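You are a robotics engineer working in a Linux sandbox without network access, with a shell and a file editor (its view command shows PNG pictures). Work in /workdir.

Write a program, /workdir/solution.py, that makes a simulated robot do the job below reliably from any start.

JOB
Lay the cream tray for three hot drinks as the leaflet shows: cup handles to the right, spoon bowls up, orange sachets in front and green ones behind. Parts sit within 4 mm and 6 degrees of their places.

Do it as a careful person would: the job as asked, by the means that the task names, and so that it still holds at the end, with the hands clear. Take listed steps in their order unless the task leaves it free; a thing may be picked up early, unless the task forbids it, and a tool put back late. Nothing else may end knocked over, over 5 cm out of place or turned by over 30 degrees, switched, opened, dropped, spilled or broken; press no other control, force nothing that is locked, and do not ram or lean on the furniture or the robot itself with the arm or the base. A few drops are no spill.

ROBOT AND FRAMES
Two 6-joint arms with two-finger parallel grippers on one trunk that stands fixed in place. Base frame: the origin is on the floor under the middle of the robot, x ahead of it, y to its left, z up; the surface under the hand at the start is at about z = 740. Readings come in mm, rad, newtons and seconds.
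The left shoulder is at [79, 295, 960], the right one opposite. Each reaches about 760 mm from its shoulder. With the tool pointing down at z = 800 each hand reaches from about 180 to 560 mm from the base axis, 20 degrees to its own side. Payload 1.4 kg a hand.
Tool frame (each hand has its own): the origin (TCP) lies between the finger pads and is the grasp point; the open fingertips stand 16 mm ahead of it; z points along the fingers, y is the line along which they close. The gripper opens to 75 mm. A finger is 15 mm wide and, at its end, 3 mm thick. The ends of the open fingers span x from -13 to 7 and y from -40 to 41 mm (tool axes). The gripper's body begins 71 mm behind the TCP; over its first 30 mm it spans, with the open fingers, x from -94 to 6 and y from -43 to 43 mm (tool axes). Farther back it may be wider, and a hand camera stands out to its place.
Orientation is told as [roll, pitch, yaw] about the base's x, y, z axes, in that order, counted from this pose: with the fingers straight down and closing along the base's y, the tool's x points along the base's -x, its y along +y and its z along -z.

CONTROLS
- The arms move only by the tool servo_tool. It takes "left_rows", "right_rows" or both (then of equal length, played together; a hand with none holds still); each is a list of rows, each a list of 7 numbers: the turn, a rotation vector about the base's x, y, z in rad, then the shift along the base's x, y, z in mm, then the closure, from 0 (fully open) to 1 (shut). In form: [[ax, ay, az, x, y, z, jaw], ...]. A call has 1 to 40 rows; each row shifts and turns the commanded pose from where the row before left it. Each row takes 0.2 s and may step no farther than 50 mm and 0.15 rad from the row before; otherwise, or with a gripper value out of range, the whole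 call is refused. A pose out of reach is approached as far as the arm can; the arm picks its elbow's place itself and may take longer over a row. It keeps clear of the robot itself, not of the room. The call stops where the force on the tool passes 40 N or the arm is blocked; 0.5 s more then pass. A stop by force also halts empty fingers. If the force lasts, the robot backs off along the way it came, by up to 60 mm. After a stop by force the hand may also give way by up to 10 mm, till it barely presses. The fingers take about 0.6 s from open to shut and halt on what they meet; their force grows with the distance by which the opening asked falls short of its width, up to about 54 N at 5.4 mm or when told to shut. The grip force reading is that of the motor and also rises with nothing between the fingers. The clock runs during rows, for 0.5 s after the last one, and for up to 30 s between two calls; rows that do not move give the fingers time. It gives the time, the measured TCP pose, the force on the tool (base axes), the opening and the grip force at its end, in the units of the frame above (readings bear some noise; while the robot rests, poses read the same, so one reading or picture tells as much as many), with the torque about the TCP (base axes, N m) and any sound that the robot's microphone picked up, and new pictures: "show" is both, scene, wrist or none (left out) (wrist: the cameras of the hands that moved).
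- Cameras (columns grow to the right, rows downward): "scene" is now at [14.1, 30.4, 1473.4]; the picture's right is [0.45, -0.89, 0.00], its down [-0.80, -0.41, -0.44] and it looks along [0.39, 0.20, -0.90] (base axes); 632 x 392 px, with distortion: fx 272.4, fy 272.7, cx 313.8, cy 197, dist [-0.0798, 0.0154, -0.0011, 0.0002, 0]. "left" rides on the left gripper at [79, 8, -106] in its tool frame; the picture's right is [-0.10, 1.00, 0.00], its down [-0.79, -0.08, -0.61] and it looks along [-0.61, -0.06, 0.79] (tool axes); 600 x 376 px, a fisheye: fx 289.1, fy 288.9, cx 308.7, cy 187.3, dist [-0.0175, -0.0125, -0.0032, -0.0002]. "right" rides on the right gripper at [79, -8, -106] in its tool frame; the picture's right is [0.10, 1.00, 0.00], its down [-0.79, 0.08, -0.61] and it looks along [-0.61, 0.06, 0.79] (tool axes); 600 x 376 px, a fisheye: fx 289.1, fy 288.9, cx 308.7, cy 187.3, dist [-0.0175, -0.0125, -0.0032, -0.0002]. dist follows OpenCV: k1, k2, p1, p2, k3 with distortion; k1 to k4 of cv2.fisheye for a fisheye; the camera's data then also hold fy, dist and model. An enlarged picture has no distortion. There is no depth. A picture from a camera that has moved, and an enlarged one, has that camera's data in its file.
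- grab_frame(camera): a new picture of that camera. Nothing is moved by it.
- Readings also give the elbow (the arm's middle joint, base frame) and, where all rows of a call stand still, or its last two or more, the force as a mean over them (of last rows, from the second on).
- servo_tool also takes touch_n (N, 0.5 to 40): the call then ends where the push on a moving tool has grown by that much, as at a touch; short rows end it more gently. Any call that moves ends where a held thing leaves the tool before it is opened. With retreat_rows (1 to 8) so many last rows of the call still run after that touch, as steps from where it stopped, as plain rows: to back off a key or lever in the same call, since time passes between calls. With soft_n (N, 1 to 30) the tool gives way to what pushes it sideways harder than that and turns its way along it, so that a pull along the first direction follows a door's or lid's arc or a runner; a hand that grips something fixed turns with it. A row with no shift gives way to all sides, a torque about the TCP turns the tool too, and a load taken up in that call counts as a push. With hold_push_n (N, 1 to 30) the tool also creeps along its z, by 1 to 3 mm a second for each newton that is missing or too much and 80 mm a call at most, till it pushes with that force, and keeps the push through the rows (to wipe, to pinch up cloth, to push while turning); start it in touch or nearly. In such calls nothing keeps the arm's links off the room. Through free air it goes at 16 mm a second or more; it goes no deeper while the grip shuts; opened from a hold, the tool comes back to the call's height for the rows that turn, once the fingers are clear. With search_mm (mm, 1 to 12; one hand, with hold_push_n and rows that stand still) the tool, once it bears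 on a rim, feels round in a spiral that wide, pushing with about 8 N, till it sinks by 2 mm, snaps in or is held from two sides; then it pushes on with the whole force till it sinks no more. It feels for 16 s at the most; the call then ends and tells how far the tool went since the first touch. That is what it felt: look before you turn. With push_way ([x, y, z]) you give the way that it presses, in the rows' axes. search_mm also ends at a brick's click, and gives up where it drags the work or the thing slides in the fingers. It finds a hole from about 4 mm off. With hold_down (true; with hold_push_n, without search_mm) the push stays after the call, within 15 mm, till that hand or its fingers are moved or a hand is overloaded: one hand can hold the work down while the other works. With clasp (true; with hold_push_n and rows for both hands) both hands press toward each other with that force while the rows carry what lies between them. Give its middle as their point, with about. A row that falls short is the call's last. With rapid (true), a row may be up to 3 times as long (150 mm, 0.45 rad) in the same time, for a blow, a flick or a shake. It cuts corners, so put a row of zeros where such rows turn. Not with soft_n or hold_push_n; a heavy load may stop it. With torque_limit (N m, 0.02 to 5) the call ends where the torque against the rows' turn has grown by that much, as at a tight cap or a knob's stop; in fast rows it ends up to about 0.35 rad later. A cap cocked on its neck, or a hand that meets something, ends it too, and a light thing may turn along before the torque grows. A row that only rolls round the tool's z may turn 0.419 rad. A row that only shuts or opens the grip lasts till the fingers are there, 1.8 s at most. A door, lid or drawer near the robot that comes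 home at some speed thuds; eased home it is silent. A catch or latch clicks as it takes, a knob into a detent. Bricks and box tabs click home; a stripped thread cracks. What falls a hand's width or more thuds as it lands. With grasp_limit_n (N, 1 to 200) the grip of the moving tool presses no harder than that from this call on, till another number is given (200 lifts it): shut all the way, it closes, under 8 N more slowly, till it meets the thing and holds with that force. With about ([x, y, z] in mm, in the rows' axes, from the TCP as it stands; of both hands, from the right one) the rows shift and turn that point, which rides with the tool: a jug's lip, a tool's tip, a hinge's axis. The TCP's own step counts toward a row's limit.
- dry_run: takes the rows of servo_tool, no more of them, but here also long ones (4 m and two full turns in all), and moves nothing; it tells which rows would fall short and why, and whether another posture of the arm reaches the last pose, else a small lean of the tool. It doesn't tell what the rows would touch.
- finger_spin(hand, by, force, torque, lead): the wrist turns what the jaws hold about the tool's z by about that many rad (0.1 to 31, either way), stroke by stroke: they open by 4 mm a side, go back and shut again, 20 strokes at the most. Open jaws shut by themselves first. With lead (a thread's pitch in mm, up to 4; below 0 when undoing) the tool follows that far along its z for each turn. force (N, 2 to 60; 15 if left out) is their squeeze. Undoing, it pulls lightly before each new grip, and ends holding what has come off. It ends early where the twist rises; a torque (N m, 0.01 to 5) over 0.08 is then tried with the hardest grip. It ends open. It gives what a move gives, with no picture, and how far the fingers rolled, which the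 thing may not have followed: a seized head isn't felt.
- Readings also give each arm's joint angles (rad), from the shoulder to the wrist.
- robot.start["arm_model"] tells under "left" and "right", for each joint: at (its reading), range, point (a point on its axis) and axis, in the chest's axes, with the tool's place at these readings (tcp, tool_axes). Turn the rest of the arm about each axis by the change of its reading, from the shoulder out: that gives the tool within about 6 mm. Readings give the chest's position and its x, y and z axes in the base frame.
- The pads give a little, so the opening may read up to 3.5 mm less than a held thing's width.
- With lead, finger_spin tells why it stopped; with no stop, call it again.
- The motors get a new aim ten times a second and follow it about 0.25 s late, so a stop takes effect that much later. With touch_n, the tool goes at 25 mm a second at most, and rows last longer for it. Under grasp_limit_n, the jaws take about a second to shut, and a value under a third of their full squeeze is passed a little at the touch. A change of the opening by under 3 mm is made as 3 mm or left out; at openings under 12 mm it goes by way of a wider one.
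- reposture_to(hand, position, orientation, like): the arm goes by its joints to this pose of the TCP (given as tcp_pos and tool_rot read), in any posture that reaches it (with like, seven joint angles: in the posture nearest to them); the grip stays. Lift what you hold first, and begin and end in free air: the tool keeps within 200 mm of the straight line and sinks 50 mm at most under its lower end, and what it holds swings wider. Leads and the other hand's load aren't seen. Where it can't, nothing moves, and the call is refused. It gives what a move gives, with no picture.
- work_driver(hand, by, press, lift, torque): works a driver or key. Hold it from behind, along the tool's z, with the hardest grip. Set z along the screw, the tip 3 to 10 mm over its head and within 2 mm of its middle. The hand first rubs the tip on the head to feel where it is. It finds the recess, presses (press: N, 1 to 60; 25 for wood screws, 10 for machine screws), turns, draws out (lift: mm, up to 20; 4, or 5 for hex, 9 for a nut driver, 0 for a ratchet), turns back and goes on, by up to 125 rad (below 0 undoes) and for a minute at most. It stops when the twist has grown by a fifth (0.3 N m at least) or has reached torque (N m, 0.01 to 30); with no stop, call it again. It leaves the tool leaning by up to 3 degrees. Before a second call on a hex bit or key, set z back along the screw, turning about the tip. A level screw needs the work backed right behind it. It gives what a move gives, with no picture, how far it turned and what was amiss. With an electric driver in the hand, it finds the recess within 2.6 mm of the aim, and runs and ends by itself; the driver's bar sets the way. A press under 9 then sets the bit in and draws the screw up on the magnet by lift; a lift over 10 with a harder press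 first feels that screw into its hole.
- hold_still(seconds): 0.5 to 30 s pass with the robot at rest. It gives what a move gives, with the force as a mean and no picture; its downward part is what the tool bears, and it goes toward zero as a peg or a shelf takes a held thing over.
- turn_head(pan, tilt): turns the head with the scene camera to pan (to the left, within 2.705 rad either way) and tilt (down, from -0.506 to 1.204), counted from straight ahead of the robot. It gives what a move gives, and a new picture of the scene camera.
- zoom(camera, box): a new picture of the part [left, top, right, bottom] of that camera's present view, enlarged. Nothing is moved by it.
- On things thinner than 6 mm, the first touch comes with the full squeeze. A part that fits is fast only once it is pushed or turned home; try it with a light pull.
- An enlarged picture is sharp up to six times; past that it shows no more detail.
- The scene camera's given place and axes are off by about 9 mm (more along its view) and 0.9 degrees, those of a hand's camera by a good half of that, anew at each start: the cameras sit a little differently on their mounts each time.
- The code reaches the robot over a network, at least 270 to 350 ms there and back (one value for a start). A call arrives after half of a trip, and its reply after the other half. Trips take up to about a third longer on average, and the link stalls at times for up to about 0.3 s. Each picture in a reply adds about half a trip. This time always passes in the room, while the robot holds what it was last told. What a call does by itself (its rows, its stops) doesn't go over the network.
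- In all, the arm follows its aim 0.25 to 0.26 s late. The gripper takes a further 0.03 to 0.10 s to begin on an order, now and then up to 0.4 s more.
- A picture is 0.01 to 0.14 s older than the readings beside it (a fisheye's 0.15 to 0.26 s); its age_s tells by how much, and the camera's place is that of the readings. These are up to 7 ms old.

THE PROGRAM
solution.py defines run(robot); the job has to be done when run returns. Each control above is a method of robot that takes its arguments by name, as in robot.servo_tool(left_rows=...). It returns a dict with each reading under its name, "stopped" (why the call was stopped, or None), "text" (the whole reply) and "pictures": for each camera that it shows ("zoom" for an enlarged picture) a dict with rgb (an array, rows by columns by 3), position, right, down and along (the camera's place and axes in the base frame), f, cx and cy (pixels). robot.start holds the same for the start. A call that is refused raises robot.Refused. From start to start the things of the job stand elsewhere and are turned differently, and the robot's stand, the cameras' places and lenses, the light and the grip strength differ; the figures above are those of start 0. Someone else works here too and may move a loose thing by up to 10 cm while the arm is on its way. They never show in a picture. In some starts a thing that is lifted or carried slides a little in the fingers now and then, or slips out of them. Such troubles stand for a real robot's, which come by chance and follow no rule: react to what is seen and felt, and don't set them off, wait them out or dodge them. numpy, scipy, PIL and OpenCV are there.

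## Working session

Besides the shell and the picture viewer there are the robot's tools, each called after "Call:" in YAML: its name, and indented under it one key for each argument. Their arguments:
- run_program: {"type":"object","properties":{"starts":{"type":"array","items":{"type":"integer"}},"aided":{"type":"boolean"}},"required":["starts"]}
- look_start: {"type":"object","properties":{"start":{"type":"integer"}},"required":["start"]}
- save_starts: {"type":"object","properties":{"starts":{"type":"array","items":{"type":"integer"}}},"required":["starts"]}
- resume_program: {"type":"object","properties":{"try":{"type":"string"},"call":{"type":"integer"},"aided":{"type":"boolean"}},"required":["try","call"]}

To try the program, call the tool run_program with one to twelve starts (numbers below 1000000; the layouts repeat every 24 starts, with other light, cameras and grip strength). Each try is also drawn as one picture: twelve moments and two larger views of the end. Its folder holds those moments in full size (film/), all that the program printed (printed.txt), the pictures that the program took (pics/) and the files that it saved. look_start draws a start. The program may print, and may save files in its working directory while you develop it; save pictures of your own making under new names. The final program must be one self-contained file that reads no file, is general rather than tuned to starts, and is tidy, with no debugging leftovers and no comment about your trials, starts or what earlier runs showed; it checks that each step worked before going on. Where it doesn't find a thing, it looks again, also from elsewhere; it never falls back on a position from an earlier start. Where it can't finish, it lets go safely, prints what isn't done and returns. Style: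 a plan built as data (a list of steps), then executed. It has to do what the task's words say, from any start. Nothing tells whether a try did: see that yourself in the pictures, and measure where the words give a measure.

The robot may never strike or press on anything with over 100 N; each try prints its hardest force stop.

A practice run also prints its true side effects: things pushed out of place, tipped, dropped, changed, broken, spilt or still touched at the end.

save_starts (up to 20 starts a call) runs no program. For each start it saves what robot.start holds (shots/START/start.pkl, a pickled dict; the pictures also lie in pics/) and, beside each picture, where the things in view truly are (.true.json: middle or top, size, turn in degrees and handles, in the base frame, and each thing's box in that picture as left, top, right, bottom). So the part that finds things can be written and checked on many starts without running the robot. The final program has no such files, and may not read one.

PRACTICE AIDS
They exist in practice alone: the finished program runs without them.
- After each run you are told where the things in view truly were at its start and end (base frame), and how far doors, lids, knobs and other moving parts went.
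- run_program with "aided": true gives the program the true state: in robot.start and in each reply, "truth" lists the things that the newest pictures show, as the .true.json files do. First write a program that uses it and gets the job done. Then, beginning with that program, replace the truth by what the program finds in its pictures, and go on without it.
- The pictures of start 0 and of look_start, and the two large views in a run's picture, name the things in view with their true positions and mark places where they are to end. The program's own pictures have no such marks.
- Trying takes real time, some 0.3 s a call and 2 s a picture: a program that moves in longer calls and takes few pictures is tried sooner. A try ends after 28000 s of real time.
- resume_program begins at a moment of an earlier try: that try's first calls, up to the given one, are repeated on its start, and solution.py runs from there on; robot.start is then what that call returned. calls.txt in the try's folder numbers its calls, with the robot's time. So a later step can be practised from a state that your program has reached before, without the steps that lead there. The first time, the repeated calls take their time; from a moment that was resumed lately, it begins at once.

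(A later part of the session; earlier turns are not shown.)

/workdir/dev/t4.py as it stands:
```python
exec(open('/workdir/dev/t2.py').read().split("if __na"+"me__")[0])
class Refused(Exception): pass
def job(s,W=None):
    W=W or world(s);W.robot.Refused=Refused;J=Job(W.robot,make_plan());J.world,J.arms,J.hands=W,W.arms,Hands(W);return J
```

```bash
cd /workdir; cat src/e_world.py
```

```text
# ------------------------------------------------------------------ what the robot knows of its table

WORK_AREA = np.array([[180.0, -580.0], [820.0, 880.0]])
PLATE_FRONT, PLATE_TOP = 163.5, 860.0      # the plate that carries the arms
HEAD_POSES = ((0.3, 1.0), (0.1, 0.9), (0.6, 0.9))      # pan and tilt
NOWHERE = shift(z=-3000)
HEAD_CAMERA_SPREAD = (9, 9, 12, 1, 1, 1)
STEADY = (1e-3,) * 6
FOUND, FOUND_LEVEL = (10, 10, 4, 8, 8, 8), (8, 8, 0.3, 0.1, 0.1, 5)
TRAY_DRIFT = (0.5, 0.5, 1e-3, 1e-3, 1e-3, 0.15)
SEEN_FROM_AFAR = (2.5, 2.5, 2.0, 1.0, 1.0, 2.0)
SLIDING = np.array([1, 0, 1, 0, 1, 0])      # the ways in which a thing can slide between the fingers
SEEN_WELL, SEEN_IN_PART, BORNE_OUT = 25, 18, 0.5
CREAM = np.array([1.0, 0.98, 0.88])


def spread(deviations):
    return np.diag(np.square(deviations, dtype=float))


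def shaded(points, eye, spheres):
    """Which of the points lie behind one of the spheres; those round the eye itself do not count."""
    ranges = np.linalg.norm(points - eye, axis=1, keepdims=True)
    centres, radii = spheres[:, :3] - eye, spheres[:, 3]
    distances = np.linalg.norm(centres, axis=1)
    ahead = (points - eye) / ranges @ centres.T
    crossed = (distances ** 2 - ahead ** 2 < radii ** 2) & (ahead > 0) & (ahead < ranges + radii)
    return crossed[:, distances > radii + 15].any(1)


@dataclass(eq=False)
class Thing:
    """A thing whose pose is kept in the frame of its support, so that it moves along with that."""
    name: str
    shape: Shape
    colour: int = ANY
    local: np.ndarray = None
    covariance: np.ndarray = None
    support: "Thing" = None
    last: np.ndarray = None     # its pose when it was lost

    @property
    def lost(self):
        return self.pose[2, 3] < 0

    @property
    def fallen(self):
        return tilt_of(self.pose) > 50

    @property
    def grasps(self):
        """Its shape's grasps and, if it has fallen over, those from above."""
        up = self.pose[2, :3]
        low = turn(Z, np.arctan2(-up[1], -up[0]) / DEG) @ self.shape.low_grasps
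        return np.vstack([self.shape.grasps, low]) if self.fallen else self.shape.grasps

    @property
    def lift(self):
        """How far it has to be lifted to be clear of all that stands round it."""
        return max(self.shape.lift, self.support.shape.wall if self.support else 0)

    @property
    def frame(self):
        return self.support.pose if self.support else np.eye(4)

    @property
    def pose(self):
        return self.frame @ self.local

    @pose.setter
    def pose(self, T):
        self.local = inverse(self.frame) @ T

    @property
    def level(self):
        return self.support.level + 1 if self.support else 0

    @property
    def solids(self):
        return [solid.moved(self.pose) for solid in self.shape.solids]

    @property
    def middle(self):
        return apply(self.pose, self.shape.middle)

    def put(self, T, deviations, support=None):
        self.support, self.covariance = support, spread(deviations)
        self.pose = T

    def lose(self):
        self.last = self.pose
        self.put(NOWHERE, FOUND)

    def seen(self, T, covariance, doubt=STEADY):
        """Take in a fitted pose; a round thing keeps its turn."""
        if not self.shape.period:
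            T = T @ turn(Z, yaw_of(self.pose) - yaw_of(T))
        self.pose, self.covariance = T, covariance + spread(self.shape.drift) + spread(doubt)
        if not self.shape.flat and tilt_of(T) < 3.0:
            self.pose = upright(*self.middle - self.shape.middle, yaw_of(T))
            keep = np.array([1, 1, 1, 0.3, 0.3, 1])
            self.covariance = self.covariance * np.outer(keep, keep)


class World:
    """The things on the table, placed in the frame of the head camera, and the ways to look at them."""

    def __init__(self, robot, arms):
        self.robot, self.arms, self.things = robot, arms, []
        self.scene = self.tray = None
        self.plate = block(0, 0, PLATE_FRONT + 3, 440, 800, PLATE_TOP + 3)
        self.whites = {}

    def other(self, arm):
        return self.arms[arm is self.arms[0]]

    def load(self, thing):
        """The thing, if there is one, and all that stands on it."""
        return [thing, *(other for other in self.things if other.support is thing)] if thing else []

    def solids(self, but=()):
        return [self.plate] + [solid for thing in self.things if thing not in but for solid in thing.solids]

    def hidden(self, view, points, thing=None):
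        """Which of the points lie behind another thing or behind the robot."""
        eye = view.pose[:3, 3]
        hidden = np.zeros(len(points), bool)
        for solid in self.solids(but=[thing]):
            hidden |= solid.hides(points, eye, 0.3)
        for arm in self.arms:
            own = arm is view.arm
            hidden |= shaded(points, eye, arm.spheres(view.pose @ inverse(arm.mount) if own else None) + [0, 0, 0, 2 - own])
        return hidden

    def outline(self, view, thing):
        edges = thing.shape.edges(apply(inverse(thing.pose), view.pose[:3, 3]), thing.colour)
        edges = edges[view.shows(view.pixels(apply(thing.pose, edges.at)))]
        return edges[~self.hidden(view, apply(thing.pose, edges.at), thing)]

    def fit(self, views, things, reaches, landmarks=(), camera=spread(STEADY), start=None):
        """Fit the first view's camera, with this covariance, and the things to the pictures; landmarks stay put.

        A thing in the hand that took the first view moves with the camera, and within the fingers.
        """
        eye, origin, arm = views[0], views[0].pose, views[0].arm
        poses, frames = [thing.pose for thing in things], [inverse(thing.frame) for thing in things]

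        def assume(x):
            eye.pose = nudged(origin, x[:6])
            for thing, T, frame, delta in zip(things, poses, frames, x[6:].reshape(-1, 6)):
                if arm and thing is arm.held:
                    thing.local = eye.pose @ inverse(arm.mount) @ nudged(np.eye(4), delta) @ arm.first_grip
                else:
                    thing.local = frame @ nudged(T, delta)
        prior = block_diag(camera, *[thing.covariance for thing in things])
        start = None if start is None else np.pad(start, (0, len(prior) - len(start)))
        return fit_edges(list(product(views, [*things, *landmarks])), self.outline, assume, prior, reaches, start)

    def balance(self, view):
        """Learn from the tray's cream floor how white looks to this camera."""
        points = apply(self.tray.pose, [(x, y, TRAY.FLOOR) for x in range(-105, 20, 15) for y in range(-180, 181, 15)])
        points = points[view.shows(view.pixels(points)) & ~self.hidden(view, points, self.tray)]
        if len(points) > 20:
            white = np.median(view.sample(view.pixels(points)), axis=0) / CREAM
            overexposed = white[0] > 250
            self.whites[view.arm] = np.full(3, white.max()) if overexposed else white

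    def colours(self, view, pixels):
        return view.sample(pixels) / self.whites.get(view.arm, 200.0)

    def colour_seen(self, view, thing):
        """How much of what lies just within the thing's outline has its colour."""
        edges = self.outline(view, thing)
        edges = edges[edges.kind == thing.colour].moved(thing.pose)
        if thing.colour == ANY or len(edges) < 5:
            return 1.0
        uv, normal = edge_pixels(view, edges)
        scale = view.focal[0] / norm(thing.middle - view.pose[:3, 3])
        return colour_share(self.colours(view, uv - normal * max(1.8 * scale, 1.5)), thing.colour)

    def zoom(self, point, radius, view=None):
        """An enlarged picture round a point: of the head's camera, or of the one that has just taken this view."""
        view = view or self.scene
        half = min(radius / norm(point - view.pose[:3, 3]) * view.focal[0], view.height / 2)
        middle = np.clip(view.pixels(point), half, np.array([view.width, view.height]) - half)
        box = [float(v) for v in (*middle - half, *middle + half)]
        reply = self.robot.zoom(camera=view.arm.name if view.arm else "scene", box=box)
        return View(reply["pictures"]["zoom"], view.pose, view.arm)

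    def close_up(self, thing):
        return self.zoom(thing.middle, max(1.15 * thing.shape.radius, 165))

    def overview(self):
        return [self.zoom(np.array([400.0, y, MAT]), 440) for y in (480, -150)]

    def open_ground(self, view, thing):
        """A picture that is 1 where nothing that is known stands in the way."""
        v, u = np.mgrid[:view.height:6, :view.width:6]
        rays = view.rays(np.c_[u.ravel(), v.ravel()]) @ view.pose[:3, :3].T
        points = view.pose[:3, 3] + rays * (MAT + 22 - view.pose[2, 3]) / np.minimum(rays[:, 2:], -0.05)
        free = ~self.hidden(view, points, thing).reshape(v.shape)
        return cv2.resize(free.astype(np.float32), (view.width, view.height))

    def sightings(self, view, thing, area, rests):
        """Poses within the area at which the thing's outline would suit the picture, with their merits."""
        shape, ground, found = thing.shape, self.open_ground(view, thing), []
        distance = norm(view.pose[:3, 3] - [*np.mean(area, axis=0), MAT])
        step, cell = 4.0, 4.0 * np.clip(distance // 16, 12, 50)
        axis = np.arange(-cell / 2 - step, cell / 2 + step + 0.1, step)
        shifts = np.stack(np.meshgrid(axis, axis, [0]), -1).reshape(-1, 3)
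        blur = round(float(np.clip(2.0 * view.focal[0] / distance, 1.2, 3.0)), 1)
        for x, y in product(*[np.arange(low + cell / 2, high + cell / 2, cell) for low, high in area.T]):
            if view.shows(view.pixels(shifts[::7] + [x, y, MAT])).mean() < 0.2:
                continue
            for rest in rests:
                T = shift(x, y, MAT) @ rest
                edges = shape.body(apply(inverse(T), view.pose[:3, 3]), thing.colour).thinned(shape.samples).moved(T)
                if not len(edges):
                    continue
                uv = view.pixels(edges.at[:, None] + shifts)
                shown = view.sample(uv, ground) * view.shows(uv)
                normal = edge_pixels(view, edges)[1]
                merit = edge_merit(view, uv, normal, edges.kind, blur)
                merit = edges.weight @ (merit * shown) / np.maximum(edges.weight @ shown, 0.65 * edges.weight.sum())
                peaks = np.flatnonzero((maximum_filter(merit.reshape(len(axis), -1), 5).ravel() == merit) & (merit > 0.05))
                coloured = edges.kind == thing.colour
                if thing.colour != ANY and coloured.any() and len(peaks):
                    within = (uv[:, peaks] - 2 * blur * normal[:, None])[coloured].swapaxes(0, 1)
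                    merit[peaks] *= 0.2 + np.minimum(colour_share(self.colours(view, within), thing.colour), 0.6)
                found += [(merit[i], view, pose(shifts[i]) @ T) for i in peaks]
        return found

    def face(self, view, thing):
        """Turn a round thing so that its handle or its tubes suit the picture."""
        trials = []
        for yaw in np.arange(0, thing.shape.period, 4.0):
            T = thing.pose @ turn(Z, yaw)
            marks = thing.shape.marks(apply(inverse(T), view.pose[:3, 3]), thing.colour)
            if marks is None:
                return
            if len(marks):
                uv, normal = edge_pixels(view, marks.moved(T))
                merit = edge_merit(view, uv[:, None], normal, marks.kind, 1.2)[:, 0] * view.shows(uv)
                trials.append((merit.sum() / (len(marks) + 10), yaw))
        if trials:
            thing.pose = thing.pose @ turn(Z, max(trials)[1])

    def quality(self, view, thing, fit):
        return fit.support(thing) * min(1, fit.seen(thing) / SEEN_WELL, 2.5 * self.colour_seen(view, thing))

    def pin_down(self, view, thing):
        """Fit a thing whose pose is known only roughly, from several beginnings. Returns how good the best fit is."""
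        rough, best = thing.pose, (0.0, thing.pose, thing.covariance)
        doubt = spread(FOUND if thing.shape.tips else FOUND_LEVEL)
        beginnings = [(0, 0, 0, 0, 0), (4, 0, 0, 0, 0), (-4, 0, 0, 0, 0), (0, 4, 0, 0, 0), (0, -4, 0, 0, 0)]
        if thing.shape.tips:
            beginnings += [(0, 0, 0, 11, 0), (0, 0, 0, -11, 0), (0, 0, 0, 0, 11), (0, 0, 0, 0, -11)]
        for delta in beginnings:
            thing.pose, thing.covariance = rough, doubt
            start = nudged(pose(thing.middle), [*delta, 0]) @ inverse(pose(thing.middle)) @ rough
            self.fit([view], [thing], WIDE[:3], start=np.r_[np.zeros(6), difference(start, rough)])
            self.face(view, thing)
            fit = self.fit([view], [thing], WIDE[1:])
            merit = self.quality(view, thing, fit)
            if merit > best[0]:
                best = merit, thing.pose, fit.covariance[6:, 6:]
            if merit > 0.85:
                break
        thing.pose, thing.covariance = best[1:]
        return best[0]

    def candidates(self, thing, views, area, rests):
        """The few likeliest poses of the thing, each with the view that shows it."""
        thing.pose = NOWHERE
        others, chosen = self.solids(but=[thing]), []
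        found = sorted((s for view in views for s in self.sightings(view, thing, area, rests)), key=lambda s: -s[0])
        for merit, view, T in found:
            core = apply(T, thing.shape.middle)
            if len(chosen) == 4 or merit < 0.6 * found[0][0] and chosen:
                break
            if all(solid.distance(core) > -6 for solid in others) and all(norm(core - c) > 25 for c, _, _ in chosen):
                chosen.append((core, view, T))
        return [candidate[1:] for candidate in chosen]

    def search(self, thing, views, area=WORK_AREA, least=BORNE_OUT, fallen=True):
        """Look for a lost thing all over the area. Returns whether it was found with at least this quality."""
        best, tiers = (least, NOWHERE, thing.covariance), thing.shape.rests + thing.shape.falls * fallen
        for view, T in (c for rests in tiers for c in self.candidates(thing, views, area, rests)):
            thing.pose = T
            quality = self.pin_down(view if view.arm else self.close_up(thing), thing)
            note("sighting", thing.name, T[:3, 3], 0, round(quality, 2))
            best = max(best, (quality, thing.pose, thing.covariance), key=lambda b: b[0])
            if quality > 0.7:
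                break
        thing.pose = best[1]
        if not thing.lost:
            thing.seen(best[1], best[2], SEEN_FROM_AFAR if thing.shape.tips else np.multiply(SEEN_FROM_AFAR, [1, 1, 1, .1, .1, .3]))
        return not thing.lost

    def search_at(self, thing, places):
        """Look for a lost thing at these places. Returns the best fit's quality, pose and support; it stays lost."""
        best = 0.0, NOWHERE, None
        for place in places:
            T = place.nearest(thing.last)
            thing.put(T, (3, 3, 0.5, 3, 3, 8), place.support)
            view = self.close_up(thing)
            self.face(view, thing)
            quality = self.quality(view, thing, self.fit([view], [thing], WIDE))
            note("  sought at", thing.name, T[:3, 3], quality)
            best = max(best, (quality, thing.pose, place.support), key=lambda b: b[0])
        thing.put(NOWHERE, FOUND)
        return best

    def agreement(self, views, thing):
        """How well the head's pictures bear out the pose that the thing is believed to have; 1 if they do not show it."""
        view, before = max(views, key=lambda view: len(self.outline(view, thing))), (thing.local, thing.covariance)
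        thing.covariance = spread((2, 2, 1, 1, 1, 2) if thing.shape.tips else (1, 1, 0.3, 0.1, 0.1, 0.3))
        fit = self.fit([view], [thing], NEAR)
        thing.local, thing.covariance = before
        note("doubt", thing.name, fit.support(thing), fit.seen(thing))
        return fit.support(thing) if fit.seen(thing) >= SEEN_WELL else 1.0

    def measure(self, thing, hand_views=()):
        """Fit a thing, and what stands on it, to a close picture of the head camera and to any of a hand's."""
        views, load = [self.zoom(thing.middle, 125), *hand_views], self.load(thing)
        for each in load:
            before, attempts, starts = (each.local, each.covariance), [], self.starts(each, views)
            for start in starts:
                each.local, each.covariance = start, spread(FOUND if each.fallen else each.shape.settling)
                fit = self.fit(views, [each], WIDE if hand_views else WIDE[1:])
                attempts.append((fit.support(each) - 2.5 * bool(attempts) / max(fit.seen(each), 1), fit, each.pose))
            _, fit, T = max(attempts, key=lambda attempt: attempt[0])
            each.local, each.covariance = before
            if fit.seen(each) >= SEEN_IN_PART and fit.support(each) > BORNE_OUT - 0.1 * bool(hand_views):
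                each.seen(T, fit.covariance[6:, 6:])
                for view in hand_views if each is thing else ():
                    self.fit([view], [], NEAR, [thing], spread(REST_SPREAD))
            note("measure", each, fit, attempts)
        record(self, views[0], views[1:], load, [each.pose for each in load])

    def starts(self, thing, views):
        """The believed pose of a thing on its support, and others that a fit would not reach from there."""
        believed, shape = thing.local, thing.shape
        starts = [believed @ wobble for wobble in (np.eye(4), *shape.wobbles)]
        if thing.fallen:
            sight = unit(thing.middle - views[0].pose[:3, 3])
            starts = [pose(far * sight) @ believed @ turn(Z, roll) for far in (0, -9, 9, 18) for roll in (0, 180)[:1 + shape.slim]]
        elif shape.slim and len(views) > 1:
            starts.append(believed @ turn(Z, 180))
        elif not shape.flat and shape.period and len(self.load(thing)) == 1:
            self.face(views[0], thing)
            starts.append(thing.local)
            thing.local = believed
        return starts

    def find_tray(self):
        """Find the tray, and by it the true pose of the head camera."""
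        tray = Thing("tray", TRAY)
        for pan, tilt in HEAD_POSES:
            self.scene = View(self.robot.turn_head(pan=pan, tilt=tilt)["pictures"]["scene"])
            views = self.overview()
            for _, T in (c for rests in TRAY.rests for c in self.candidates(tray, views, WORK_AREA, rests)):
                tray.put(T, (30, 30, 0.1, 0.02, 0.02, 4))
                view = self.close_up(tray)
                fit = self.fit([view], [tray], VERY_WIDE + WIDE, camera=spread(HEAD_CAMERA_SPREAD))
                if fit.support(tray) > 0.6:
                    self.scene.pose, self.tray = view.pose, tray
                    tray.covariance = spread(TRAY_DRIFT)
                    self.things.append(tray)
                    self.balance(view)
                    return
        raise Trouble("the tray is not in view")

    def find_plate(self):
        """The robot's plate hides the front of the table. Its edge is the first change outward from its plain top."""
        view = self.zoom(np.array([PLATE_FRONT, 0, PLATE_TOP]), 260)
        x, y = np.meshgrid(np.arange(-36.0, 36), np.arange(-200.0, 201, 8))
        colours = view.sample(view.pixels(np.stack([x + PLATE_FRONT, y, np.full_like(x, PLATE_TOP)], -1)))
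        colours = cv2.blur(colours, (1, 3))
        change = edge_strength(colours[:, :-4], colours[:, 4:], np.full(len(y), ANY))
        slope, offset = siegelslopes(x[0, 3 + (change > 0.045).argmax(1)], y[:, 0])
        self.plate = self.plate.moved(upright(offset, 0, 0, -slope / DEG))
        note("plate", offset, -slope / DEG)

    def expect(self, name, shape, colour):
        """A thing that is yet to be found."""
        self.things.append(Thing(name, shape, colour, self.tray.pose))
        self.things[-1].lose()
        return self.things[-1]

    def add(self, name, shape, support, local):
        thing = Thing(name, shape, ANY, local, spread((1.5, 1.5, 0.2, 0.5, 1.5, 1.5)), support)
        self.things.append(thing)
        return thing

    def find_sachets(self, box):
        """Read the colour that stands in each slot of the supply box."""
        box.shape = BOX
        sachets = [self.add("sachet", SACHET, box, shift(x, y, BOX.FLOOR)) for x, y in slot_places(0, 0)]
        view = self.close_up(box)
        band = np.array([(-3, y, z) for y in np.linspace(-25, 25, 11) for z in (72, 75, 78)])
        for sachet in sachets:
            seen = self.colours(view, view.pixels(apply(sachet.pose, band)))
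            colour = max(("orange", "purple", "green"), key=lambda name: colour_share(seen, COLOURS[name]))
            sachet.name, sachet.colour = colour + " sachet", COLOURS[colour]
            note(colour, colour_share(seen, sachet.colour))
        self.fit([view], [box, *sachets], WIDE[1:])

    def find_spoons(self, stand):
        spoons = [self.add("spoon", SPOON, stand, shift(x, 0, STAND.FLOOR)) for x in STAND.HOLES]
        self.fit([self.close_up(stand)], [stand, *spoons], WIDE[1:])

    def hand_view(self, arm):
        picture = arm.play_rows([], show="wrist")["pictures"][arm.name]
        return View(picture, arm.tool @ arm.mount, arm)

    def look_at_fingers(self, view):
        """Learn how the camera sits on the hand. Returns whether the picture shows that."""
        arm = view.arm
        fingers, mount = Thing("fingers", Fingers(arm.width), local=np.eye(4)), arm.mount
        edges, fits = fingers.shape.body(None, ANY), []

        def assume(x):
            view.pose = nudged(mount, x)
        for depth in (0, 6, -6, 12, -12, 18, -18, 24, -24):
            start = np.r_[depth * mount[:3, 2], 0, 0, 0]
            assume(start)
            start[:3] -= 0.42 * mount[:3, :2] @ best_shift(view, edges, 36)
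            fits.append(fit_edges([(view, fingers)], lambda *_: edges, assume, arm.covariance[MOUNT, MOUNT], WIDE, start))
            if fits[-1].support(fingers) > 0.85:
                break
        fit = max(fits, key=lambda fit: fit.support(fingers))
        note("fingers", fit.x, len(fits), fit.support(fingers))
        if fit.support(fingers) > 0.7:
            arm.learn(np.eye(len(arm.errors))[MOUNT], fit.x, fit.covariance)
        view.pose = arm.tool @ arm.mount
        return fit.support(fingers) > 0.7

    def look(self, arm, things=(), helpers=(), extra=(), view=None):
        """Fit the hand, these things and what it holds to a picture of its camera and any of the head's.

        Helpers are fitted too but need not show. Returns the things that the pictures do not bear out; unless there
        are none, nothing is learnt.
        """
        view, tray = view or self.hand_view(arm), self.tray
        things = [*things, *([arm.held] if arm.held else [])]
        loose = [*things, *helpers, tray]
        camera, jacobian = arm.camera_belief()
        doubt = jacobian @ arm.covariance @ jacobian.T
        before, attempts = [(thing.local, thing.covariance) for thing in loose], []
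        for boldly in (False, True):
            view.pose, start = camera, np.zeros(6 + 6 * len(loose))
            tray.covariance = spread(TRAY_DRIFT if extra else STEADY)
            if arm.held:
                arm.held.covariance = spread(arm.held.shape.play)
                start[6 * len(things):6 * len(things) + 6] = difference(arm.grip @ inverse(arm.first_grip), np.eye(4))
            if boldly:
                self.guess_shifts([view, *extra], things, start)
            fit = self.fit([view, *extra], loose, VERY_WIDE if boldly else WIDE, camera=doubt, start=start)
            supports = {thing: fit.support(thing) for thing in (*things, tray) if fit.seen(thing) >= (200 if thing is tray else 10)}
            known = list(supports.values()) or [0]
            attempts.append((np.mean(known) - 0.05 * boldly, fit, supports, view.pose, [thing.pose for thing in loose]))
            for thing, state in zip(loose, before):
                thing.local, thing.covariance = state
            if min(known) > 0.65:
                break
        _, fit, supports, view.pose, poses = max(attempts, key=lambda attempt: attempt[0])
        note("look", arm, fit, things, len(attempts))
        record(self, view, extra, loose, poses)
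        missed = [thing for thing, support in supports.items() if support < 0.42]
        if missed:
            return missed
        for i, (thing, T) in sorted(enumerate(zip(loose, poses), 1), key=lambda entry: entry[1][0].level):
            part = slice(6 * i, 6 * i + 6)
            if thing is arm.held:
                arm.grip = arm.mount @ inverse(view.pose) @ T
                if extra or norm(fit.x[part] / thing.shape.play) > 3:
                    arm.first_grip = nudged(np.eye(4), fit.x[part] * (SLIDING if thing.shape.flat else 1)) @ arm.first_grip
            elif thing in supports or fit.support(thing) > BORNE_OUT:
                thing.seen(T, fit.covariance[part, part])
        arm.learn(jacobian, fit.x[:6], fit.covariance[:6, :6])
        return []

    def guess_shifts(self, views, things, start):
        """Where a fit from the believed poses fails, begin it from the best shift of each outline in the pictures."""
        arm, moves = views[0].arm, {}
        for i, thing in sorted(enumerate([self.tray, *things]), key=lambda entry: entry[1].level):
            view, edges = max(((view, self.outline(view, thing)) for view in views[:None if i else 1]), key=lambda v: len(v[1]))
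            if len(edges) < (10 if i else 80):
                continue
            edges = edges.moved(thing.pose)
            middle, centre = view.pixels(edges.at).mean(0), edges.at.mean(0)
            seen, expected = view.rays([middle + best_shift(view, edges, 22 if i else 40), middle]) @ view.pose[:3, :3].T
            seen = rotvec_matrix(start[3:6] * DEG * (view is views[0])) @ seen
            move = norm(centre - view.pose[:3, 3]) * (seen - expected) - moves.get(thing.support, 0)
            if i == 0:
                start[3:6] = np.cross(seen, expected) / DEG
            elif thing is arm.held:
                start[6 * i:6 * i + 3] += move @ arm.tool[:3, :3] * SLIDING[:3]
                thing.covariance = spread(thing.shape.play * (1 + 3 * SLIDING if thing.shape.flat else np.full(6, 3)))
            elif thing.shape.flat and thing.support:
                start[6 * i + 3:6 * i + 6] = np.clip(np.cross(Z, move) / max(centre[2] - thing.pose[2, 3], 40) / DEG, -8, 8)
                thing.covariance = thing.covariance + 4 * spread(thing.shape.settling)
            else:
                start[6 * i:6 * i + 3] = moves[thing] = move
                thing.covariance = thing.covariance + spread((6, 6, 2, 3, 3, 4) if thing.shape.tips else (6, 6, 0, 0, 0, 2))
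```

```bash
cd /workdir; cat dev/tail.py dev/r_a.py dev/smoke.py dev/all.sh dev/build.sh
```

```text
import pickle, time, traceback, sys
np.set_printoptions(precision=1, suppress=True, linewidth=200, floatmode="fixed")
REC, DEV = [], dict(log=sys.stdout, truth={}, calls=0, clock=0, doubts=[], out=[], job=None, forces=[])
def say(*w): print(*[round(x, 2) if isinstance(x, float) else x for x in w], file=DEV["log"])
def fmt(v): return " ".join("%.1f" % x for x in v)
def short(t): return t.name[0] + t.name.split()[-1][:3]
def true_local(thing):
    """true pose of the thing's box centre in the true tray frame: x y z yaw tilt"""
    T = DEV["truth"].get("list") or []
    tr = [x for x in T if "tray" in x["name"]]
    if not tr or not DEV["job"]: return ""
    F = inverse(upright(*tr[0]["centre"][:2], 749, tr[0]["yaw"] + 90)); mine = apply(inverse(DEV["job"].world.tray.pose), thing.middle)
    c = [x for x in T if thing.name in x["name"]]
    if not c: return ""
    x = min(c, key=lambda x: norm(apply(F, x["centre"]) - mine))
    return "TRUE " + fmt([*apply(F, x["centre"]), x["yaw"] - tr[0]["yaw"], x["tilt"]])
def believed(thing):
    T = inverse(DEV["job"].world.tray.pose) @ thing.pose
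    return "mine " + fmt([*apply(T, thing.shape.middle), yaw_of(T), tilt_of(T)])
def note(*words):
    k = words[0]
    if k == "doubt":
        DEV["doubts"].append(words[1:]); return
    if DEV["doubts"]:
        say("doubts", *[f"{n[0]}{n.split()[-1][:3]} {q:.2f}/{s:.0f}" for n, q, s in DEV["doubts"] if q < 0.62]); DEV["doubts"].clear()
    if k == "look":
        _, arm, fit, things, n = words
        say(f"L{len(REC)+1:03d}{'!'*(n-1)} c{DEV['calls']} cam[{fmt(fit.x[:6])}]", *[f"{short(t)} {fit.support(t):.2f}/{fit.seen(t):.0f} [{fmt(d)}]" for t, d in zip(things, fit.x[6:].reshape(-1, 6))],
            *[f"tray {fit.support(t):.2f}/{fit.seen(t):.0f}" for t in fit.tally if t.name == "tray"])
    elif k == "job": DEV["job"] = words[1]
    elif k == "end": dump(words[1], "end")
    elif k == "measure":
        _, t, fit, att = words; i = 1; say(f"measure L{len(REC)+1:03d}", t.name, f"{fit.support(t):.2f}/{fit.seen(t):.0f} #{[a[1] for a in att].index(fit)} {att[0][0]:.2f}", believed(t), true_local(t))
    elif k == "inspect":
        for t in [words[1], *words[2]]: say(f"inspect L{len(REC):03d}", t.name, *words[3:], believed(t), true_local(t))
    elif k == "collect":
        J = DEV["job"]; n = DEV["n"] = DEV.get("n", 0) + 1; dump(J, f"c{n:02d}")
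        pickle.dump(dict(views=[dict({a: b for a, b in v.__dict__.items() if a not in ("arm", "gradients", "rgb")}, rgb=v.rgb.astype(np.uint8), arm=v.arm and v.arm.name) for v in words[2]],
                         truth=DEV["truth"].get("list"), width=J.arms[0].width), open(f"v{n:02d}.pkl", "wb")); say("collect", n)
    elif k == "  turn":
        t = [t for t in DEV["job"].world.things if t.name == "holder"][0]; say(*words[:-1], believed(t), true_local(t))
    elif k == "placed":
        _, place, t = words; e = place.error(t); say("placed", t.name, "%.1f/%.1f" % e, believed(t), true_local(t)); DEV["out"].append("%s %.1f/%.1f" % (short(t), *e))
    elif k == "  lower":
        s = words[-1].support
        say(*words[:-1], *([believed(s), true_local(s)] if isinstance(s.shape, Holder) else []))
    elif k == "=====":
        if len(REC) and not DEV.get("surveyed"): DEV["surveyed"] = 1; dump(DEV["job"], "survey")
        say(*words, "call", DEV["calls"], "clock", DEV["clock"], "cpu", round(time.process_time()))
    elif k.startswith("TROUBLE"):
        tb = traceback.extract_tb(words[1].__traceback__)
        say(k, repr(words[1]), "call", DEV["calls"], *[f"{f.name}:{f.lineno}" for f in tb]); DEV["out"].append(f"<{words[1]}>")
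    elif k not in ("sighting", "purple", "green", "orange") or DEV.get("surveyed"):
        say(*words)
        if k in ("MOVED", "FOUND"): DEV["out"].append(f"<{k} {words[1]} {words[2] if k == 'FOUND' else ''}>")
def record(world, view, extra, loose, poses):
    old = [t.local for t in loose]
    for t, T in sorted(zip(loose, poses), key=lambda e: e[0].level): t.pose = T
    ims = []
    for v in [view, *extra]:
        im = np.ascontiguousarray((255 * (v.rgb[..., ::-1] / 255) ** .75).astype(np.uint8))
        im = cv2.resize(im, None, fx=1.5, fy=1.5, interpolation=cv2.INTER_CUBIC)
        for t in loose:
            e = world.outline(v, t)
            if len(e) == 0: continue
            uv, n = edge_pixels(v, e.moved(t.pose)); gap, st = find_edges(v, uv, n, e.kind, 1.5)
            for u, g, k in zip(uv, gap, st):
                cv2.circle(im, tuple(np.round(((u + .5) * 1.5 - .5) * 16).astype(int)), 16, (255, 0, 255) if abs(g) < 1 and k > .02 else (0, 255, 255), -1, cv2.LINE_AA, 4)
        ims.append(im)
    for t, T in zip(loose, old): t.local = T
    REC.append(0)
    for k, im in enumerate(ims): cv2.imwrite(f"look{len(REC):03d}{'abcd'[k]}.jpg", im, [cv2.IMWRITE_JPEG_QUALITY, 88])
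def dump(job, name):
    W = job.world; np.save("forces.npy", np.array(DEV["forces"]))
    if W.scene is None: return
    pickle.dump(dict(things=[(t.name, type(t.shape).__name__, t.colour, t.pose, t.covariance) for t in W.things], scene=W.scene.pose, whites={(k.name if k else None): v for k, v in W.whites.items()},
                     supports=[W.things.index(t.support) if t.support else None for t in W.things],
                     arms=[(a.errors, a.covariance, a.q) for a in W.arms]), open(name + ".pkl", "wb"))
class Spy:
    def __init__(self, robot): self.robot, self.start, self.Refused = robot, robot.start, robot.Refused
    def __getattr__(self, name):
        def call(**k):
            DEV["calls"] += 1
            r = getattr(self.robot, name)(**k)
            if r.get("truth") and any("tray" in x["name"] for x in r["truth"]): DEV["truth"]["list"] = r["truth"]
            DEV["clock"] = r.get("clock", DEV["clock"])
            for h in ("left", "right"):
                if name == "servo_tool" and h + "_rows" in k:
                    q = r[h + "_joint angles"]; DEV["forces"].append((DEV["calls"], h == "left", *q, *r[h + "_wrist_force"]))
            extra = [l for l in r.get("text", "").splitlines() if any(w in l.lower() for w in ("sound", "heard", "thud", "click"))]
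            if extra: say("  SOUND", DEV["calls"], *extra)
            return r
        return call

real_run = run
def run(robot):
    global make_plan
    DEV["log"] = open("log.txt", "w", buffering=1)
    if "ONLY" in globals():
        full = make_plan(); make_plan = lambda: [s for s in full if any(w in s.name for w in ONLY)]
    try:
        real_run(Spy(robot))
    except Exception:
        traceback.print_exc(file=DEV["log"]); print("CRASH", traceback.format_exc()[-400:])
    print("; ".join(DEV["out"]), "calls", DEV["calls"], "clock", DEV["clock"])
exec(open('/workdir/dev/t4.py').read())
import traceback
def kin(J):
    F=J.world.robot;F.cmd={a.name:a.reading.copy() for a in J.arms};F.state=dict(F.start);F.hold=5;F.calls=0;F.rows=0;F.worst=[9,0]
    def servo_tool(left_rows=None,right_rows=None,**k):
        F.calls+=1
        for a,rows in zip(J.arms,(left_rows,right_rows)):
            if not rows: continue
            assert len(rows)<=40;F.rows+=len(rows)
            for r in rows:
                assert norm(r[3:6])<=50 and norm(r[:3])<=.15 and 0<=r[6]<=1,r
                F.cmd[a.name]=nudged(F.cmd[a.name],[*r[3:6],*np.array(r[:3])/DEG])
                q=a.chain.joints(F.cmd[a.name])
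                F.worst=[min(F.worst[0],q[2]),max(F.worst[1],q[3])]
                if norm(difference(a.chain.tool(q),F.cmd[a.name]))>.5 or (q<RANGES[:,0]-.01).any() or (q>RANGES[:,1]+.01).any(): print('OUT OF REACH',a.name,q)
            T=F.cmd[a.name];n=a.name;F.state[n+'_tcp_pos']=T[:3,3];F.state[n+'_tool_rot']=Rotation.from_matrix((T@DOWN)[:3,:3]).as_euler('xyz')
            F.state[n+'_joint angles']=np.insert(q,2,0);F.state[n+'_grip_width']=(F.hold if 'grasp_limit_n' in k else F.state[n+'_grip_width']) if r[6]==1 else 75*(1-r[6])
        return dict(F.state,stopped=None)
    F.servo_tool=servo_tool;J.world.look=lambda *a,**k:[];J.world.zoom=lambda *a:Counter();J.world.hand_view=lambda *a:1;take=J.hands.take
    def take2(arm,thing,*a): F.hold=float(arm.clasp.width);return take(arm,thing,*a)
    J.hands.take=take2;J.review=lambda *a,**k:None;J.survey=lambda:None;J.world.measure=lambda *a:None
    for a in J.arms: a.swing([PARKED[a.name]])
if __name__=='__main__':
  for s in map(int,sys.argv[1:]):
    J=job(s%24)
    if s>=24:
        rng=np.random.default_rng(s)
        for a in J.arms:
            e=a.errors;e[OFFSET]=rng.normal(size=6)*[.4,.25,.4,2.2,1.6,1.9]
            if s//24<3: e[3]=(-4.5,4.5)[s//24-1]
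            e[6:9]=(a.chain.tool(a.q)-a.chain.tool(a.q+DEG*e[OFFSET]))[:3,3]+rng.normal(size=3)*[2,2,1];e[10]=-.35;a.update()
    kin(J);t0=time.time();out=[]
    def note(*a):
        if os.environ.get('V'): print(*a)
        if a[0]=='placed' and os.environ.get('P'):
            h=get(J.world,'holder');L=J.world.load(h)
            if len(L)==4 and not hasattr(J,'pert') and all(J.is_done(st) for st in J.plan if st.aim is ROUGH):
                J.pert=1;h.pose=h.pose@turn(Z,7*(-1)**s)
                for t in L[1:]: t.pose=t.pose@turn(Y,4*(-1)**(s//2))@turn(Z,3)
        if a[0]=='route' and a[5]=='A': out.append(f'A{a[1][0]}{a[2]:.0f}{a[3][0]}');return
        if a[0]=='collect' and len(J.world.load(a[1]))==4 and not hasattr(J,'seen1'): J.seen1=1;out.append(str([v.tag for v in a[2][1:]]))
        if a[0]=='  released' and a[1]<4: out.append('rel')
        if a[0].startswith('TROUBLE'): out.append(f'<{a[1]!r} @{[f.name for f in traceback.extract_tb(a[1].__traceback__)]}>')
        if a[0]=='route' and (a[2]>(20 if a[5] or not a[4] else 9) or not a[4] and a[1]=='spoon'): out.append(f'{a[1][0]}{a[1].split()[-1][:3]}{a[2]:.0f}{a[3][0]}{"" if a[4] else ">"}{"H"*a[5]}')
    if os.environ.get('W'): J.plan=[st for st in J.plan if any(w in st.name for w in os.environ['W'].split(','))]
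    try: J.work()
    except Trouble as e: out.append(f'STOP {e}')
    print(s,s%24,J.world.tray.pose[:2,3].round().astype(int),J.world.robot.calls,np.array(J.world.robot.worst),*out,flush=True)
#!/bin/bash
# all.sh script first
cd /workdir; f=${2:-0}; (TRUE=1 python3 dev/$1 $(seq $f $((f+11))) > /tmp/a.txt 2>&1 &  TRUE=1 python3 dev/$1 $(seq $((f+12)) $((f+23))) > /tmp/b.txt 2>&1; wait); cat /tmp/a.txt /tmp/b.txt | cut -c1-260
#!/bin/bash
# build.sh runfile 'python prelude'
cd /workdir; (cat src/*.py dev/tail.py; echo "$2"; cat dev/$1) > solution.py; python3 -m py_compile solution.py && python3 -m pyflakes solution.py 2>/dev/null | grep -v redefinition | head
```

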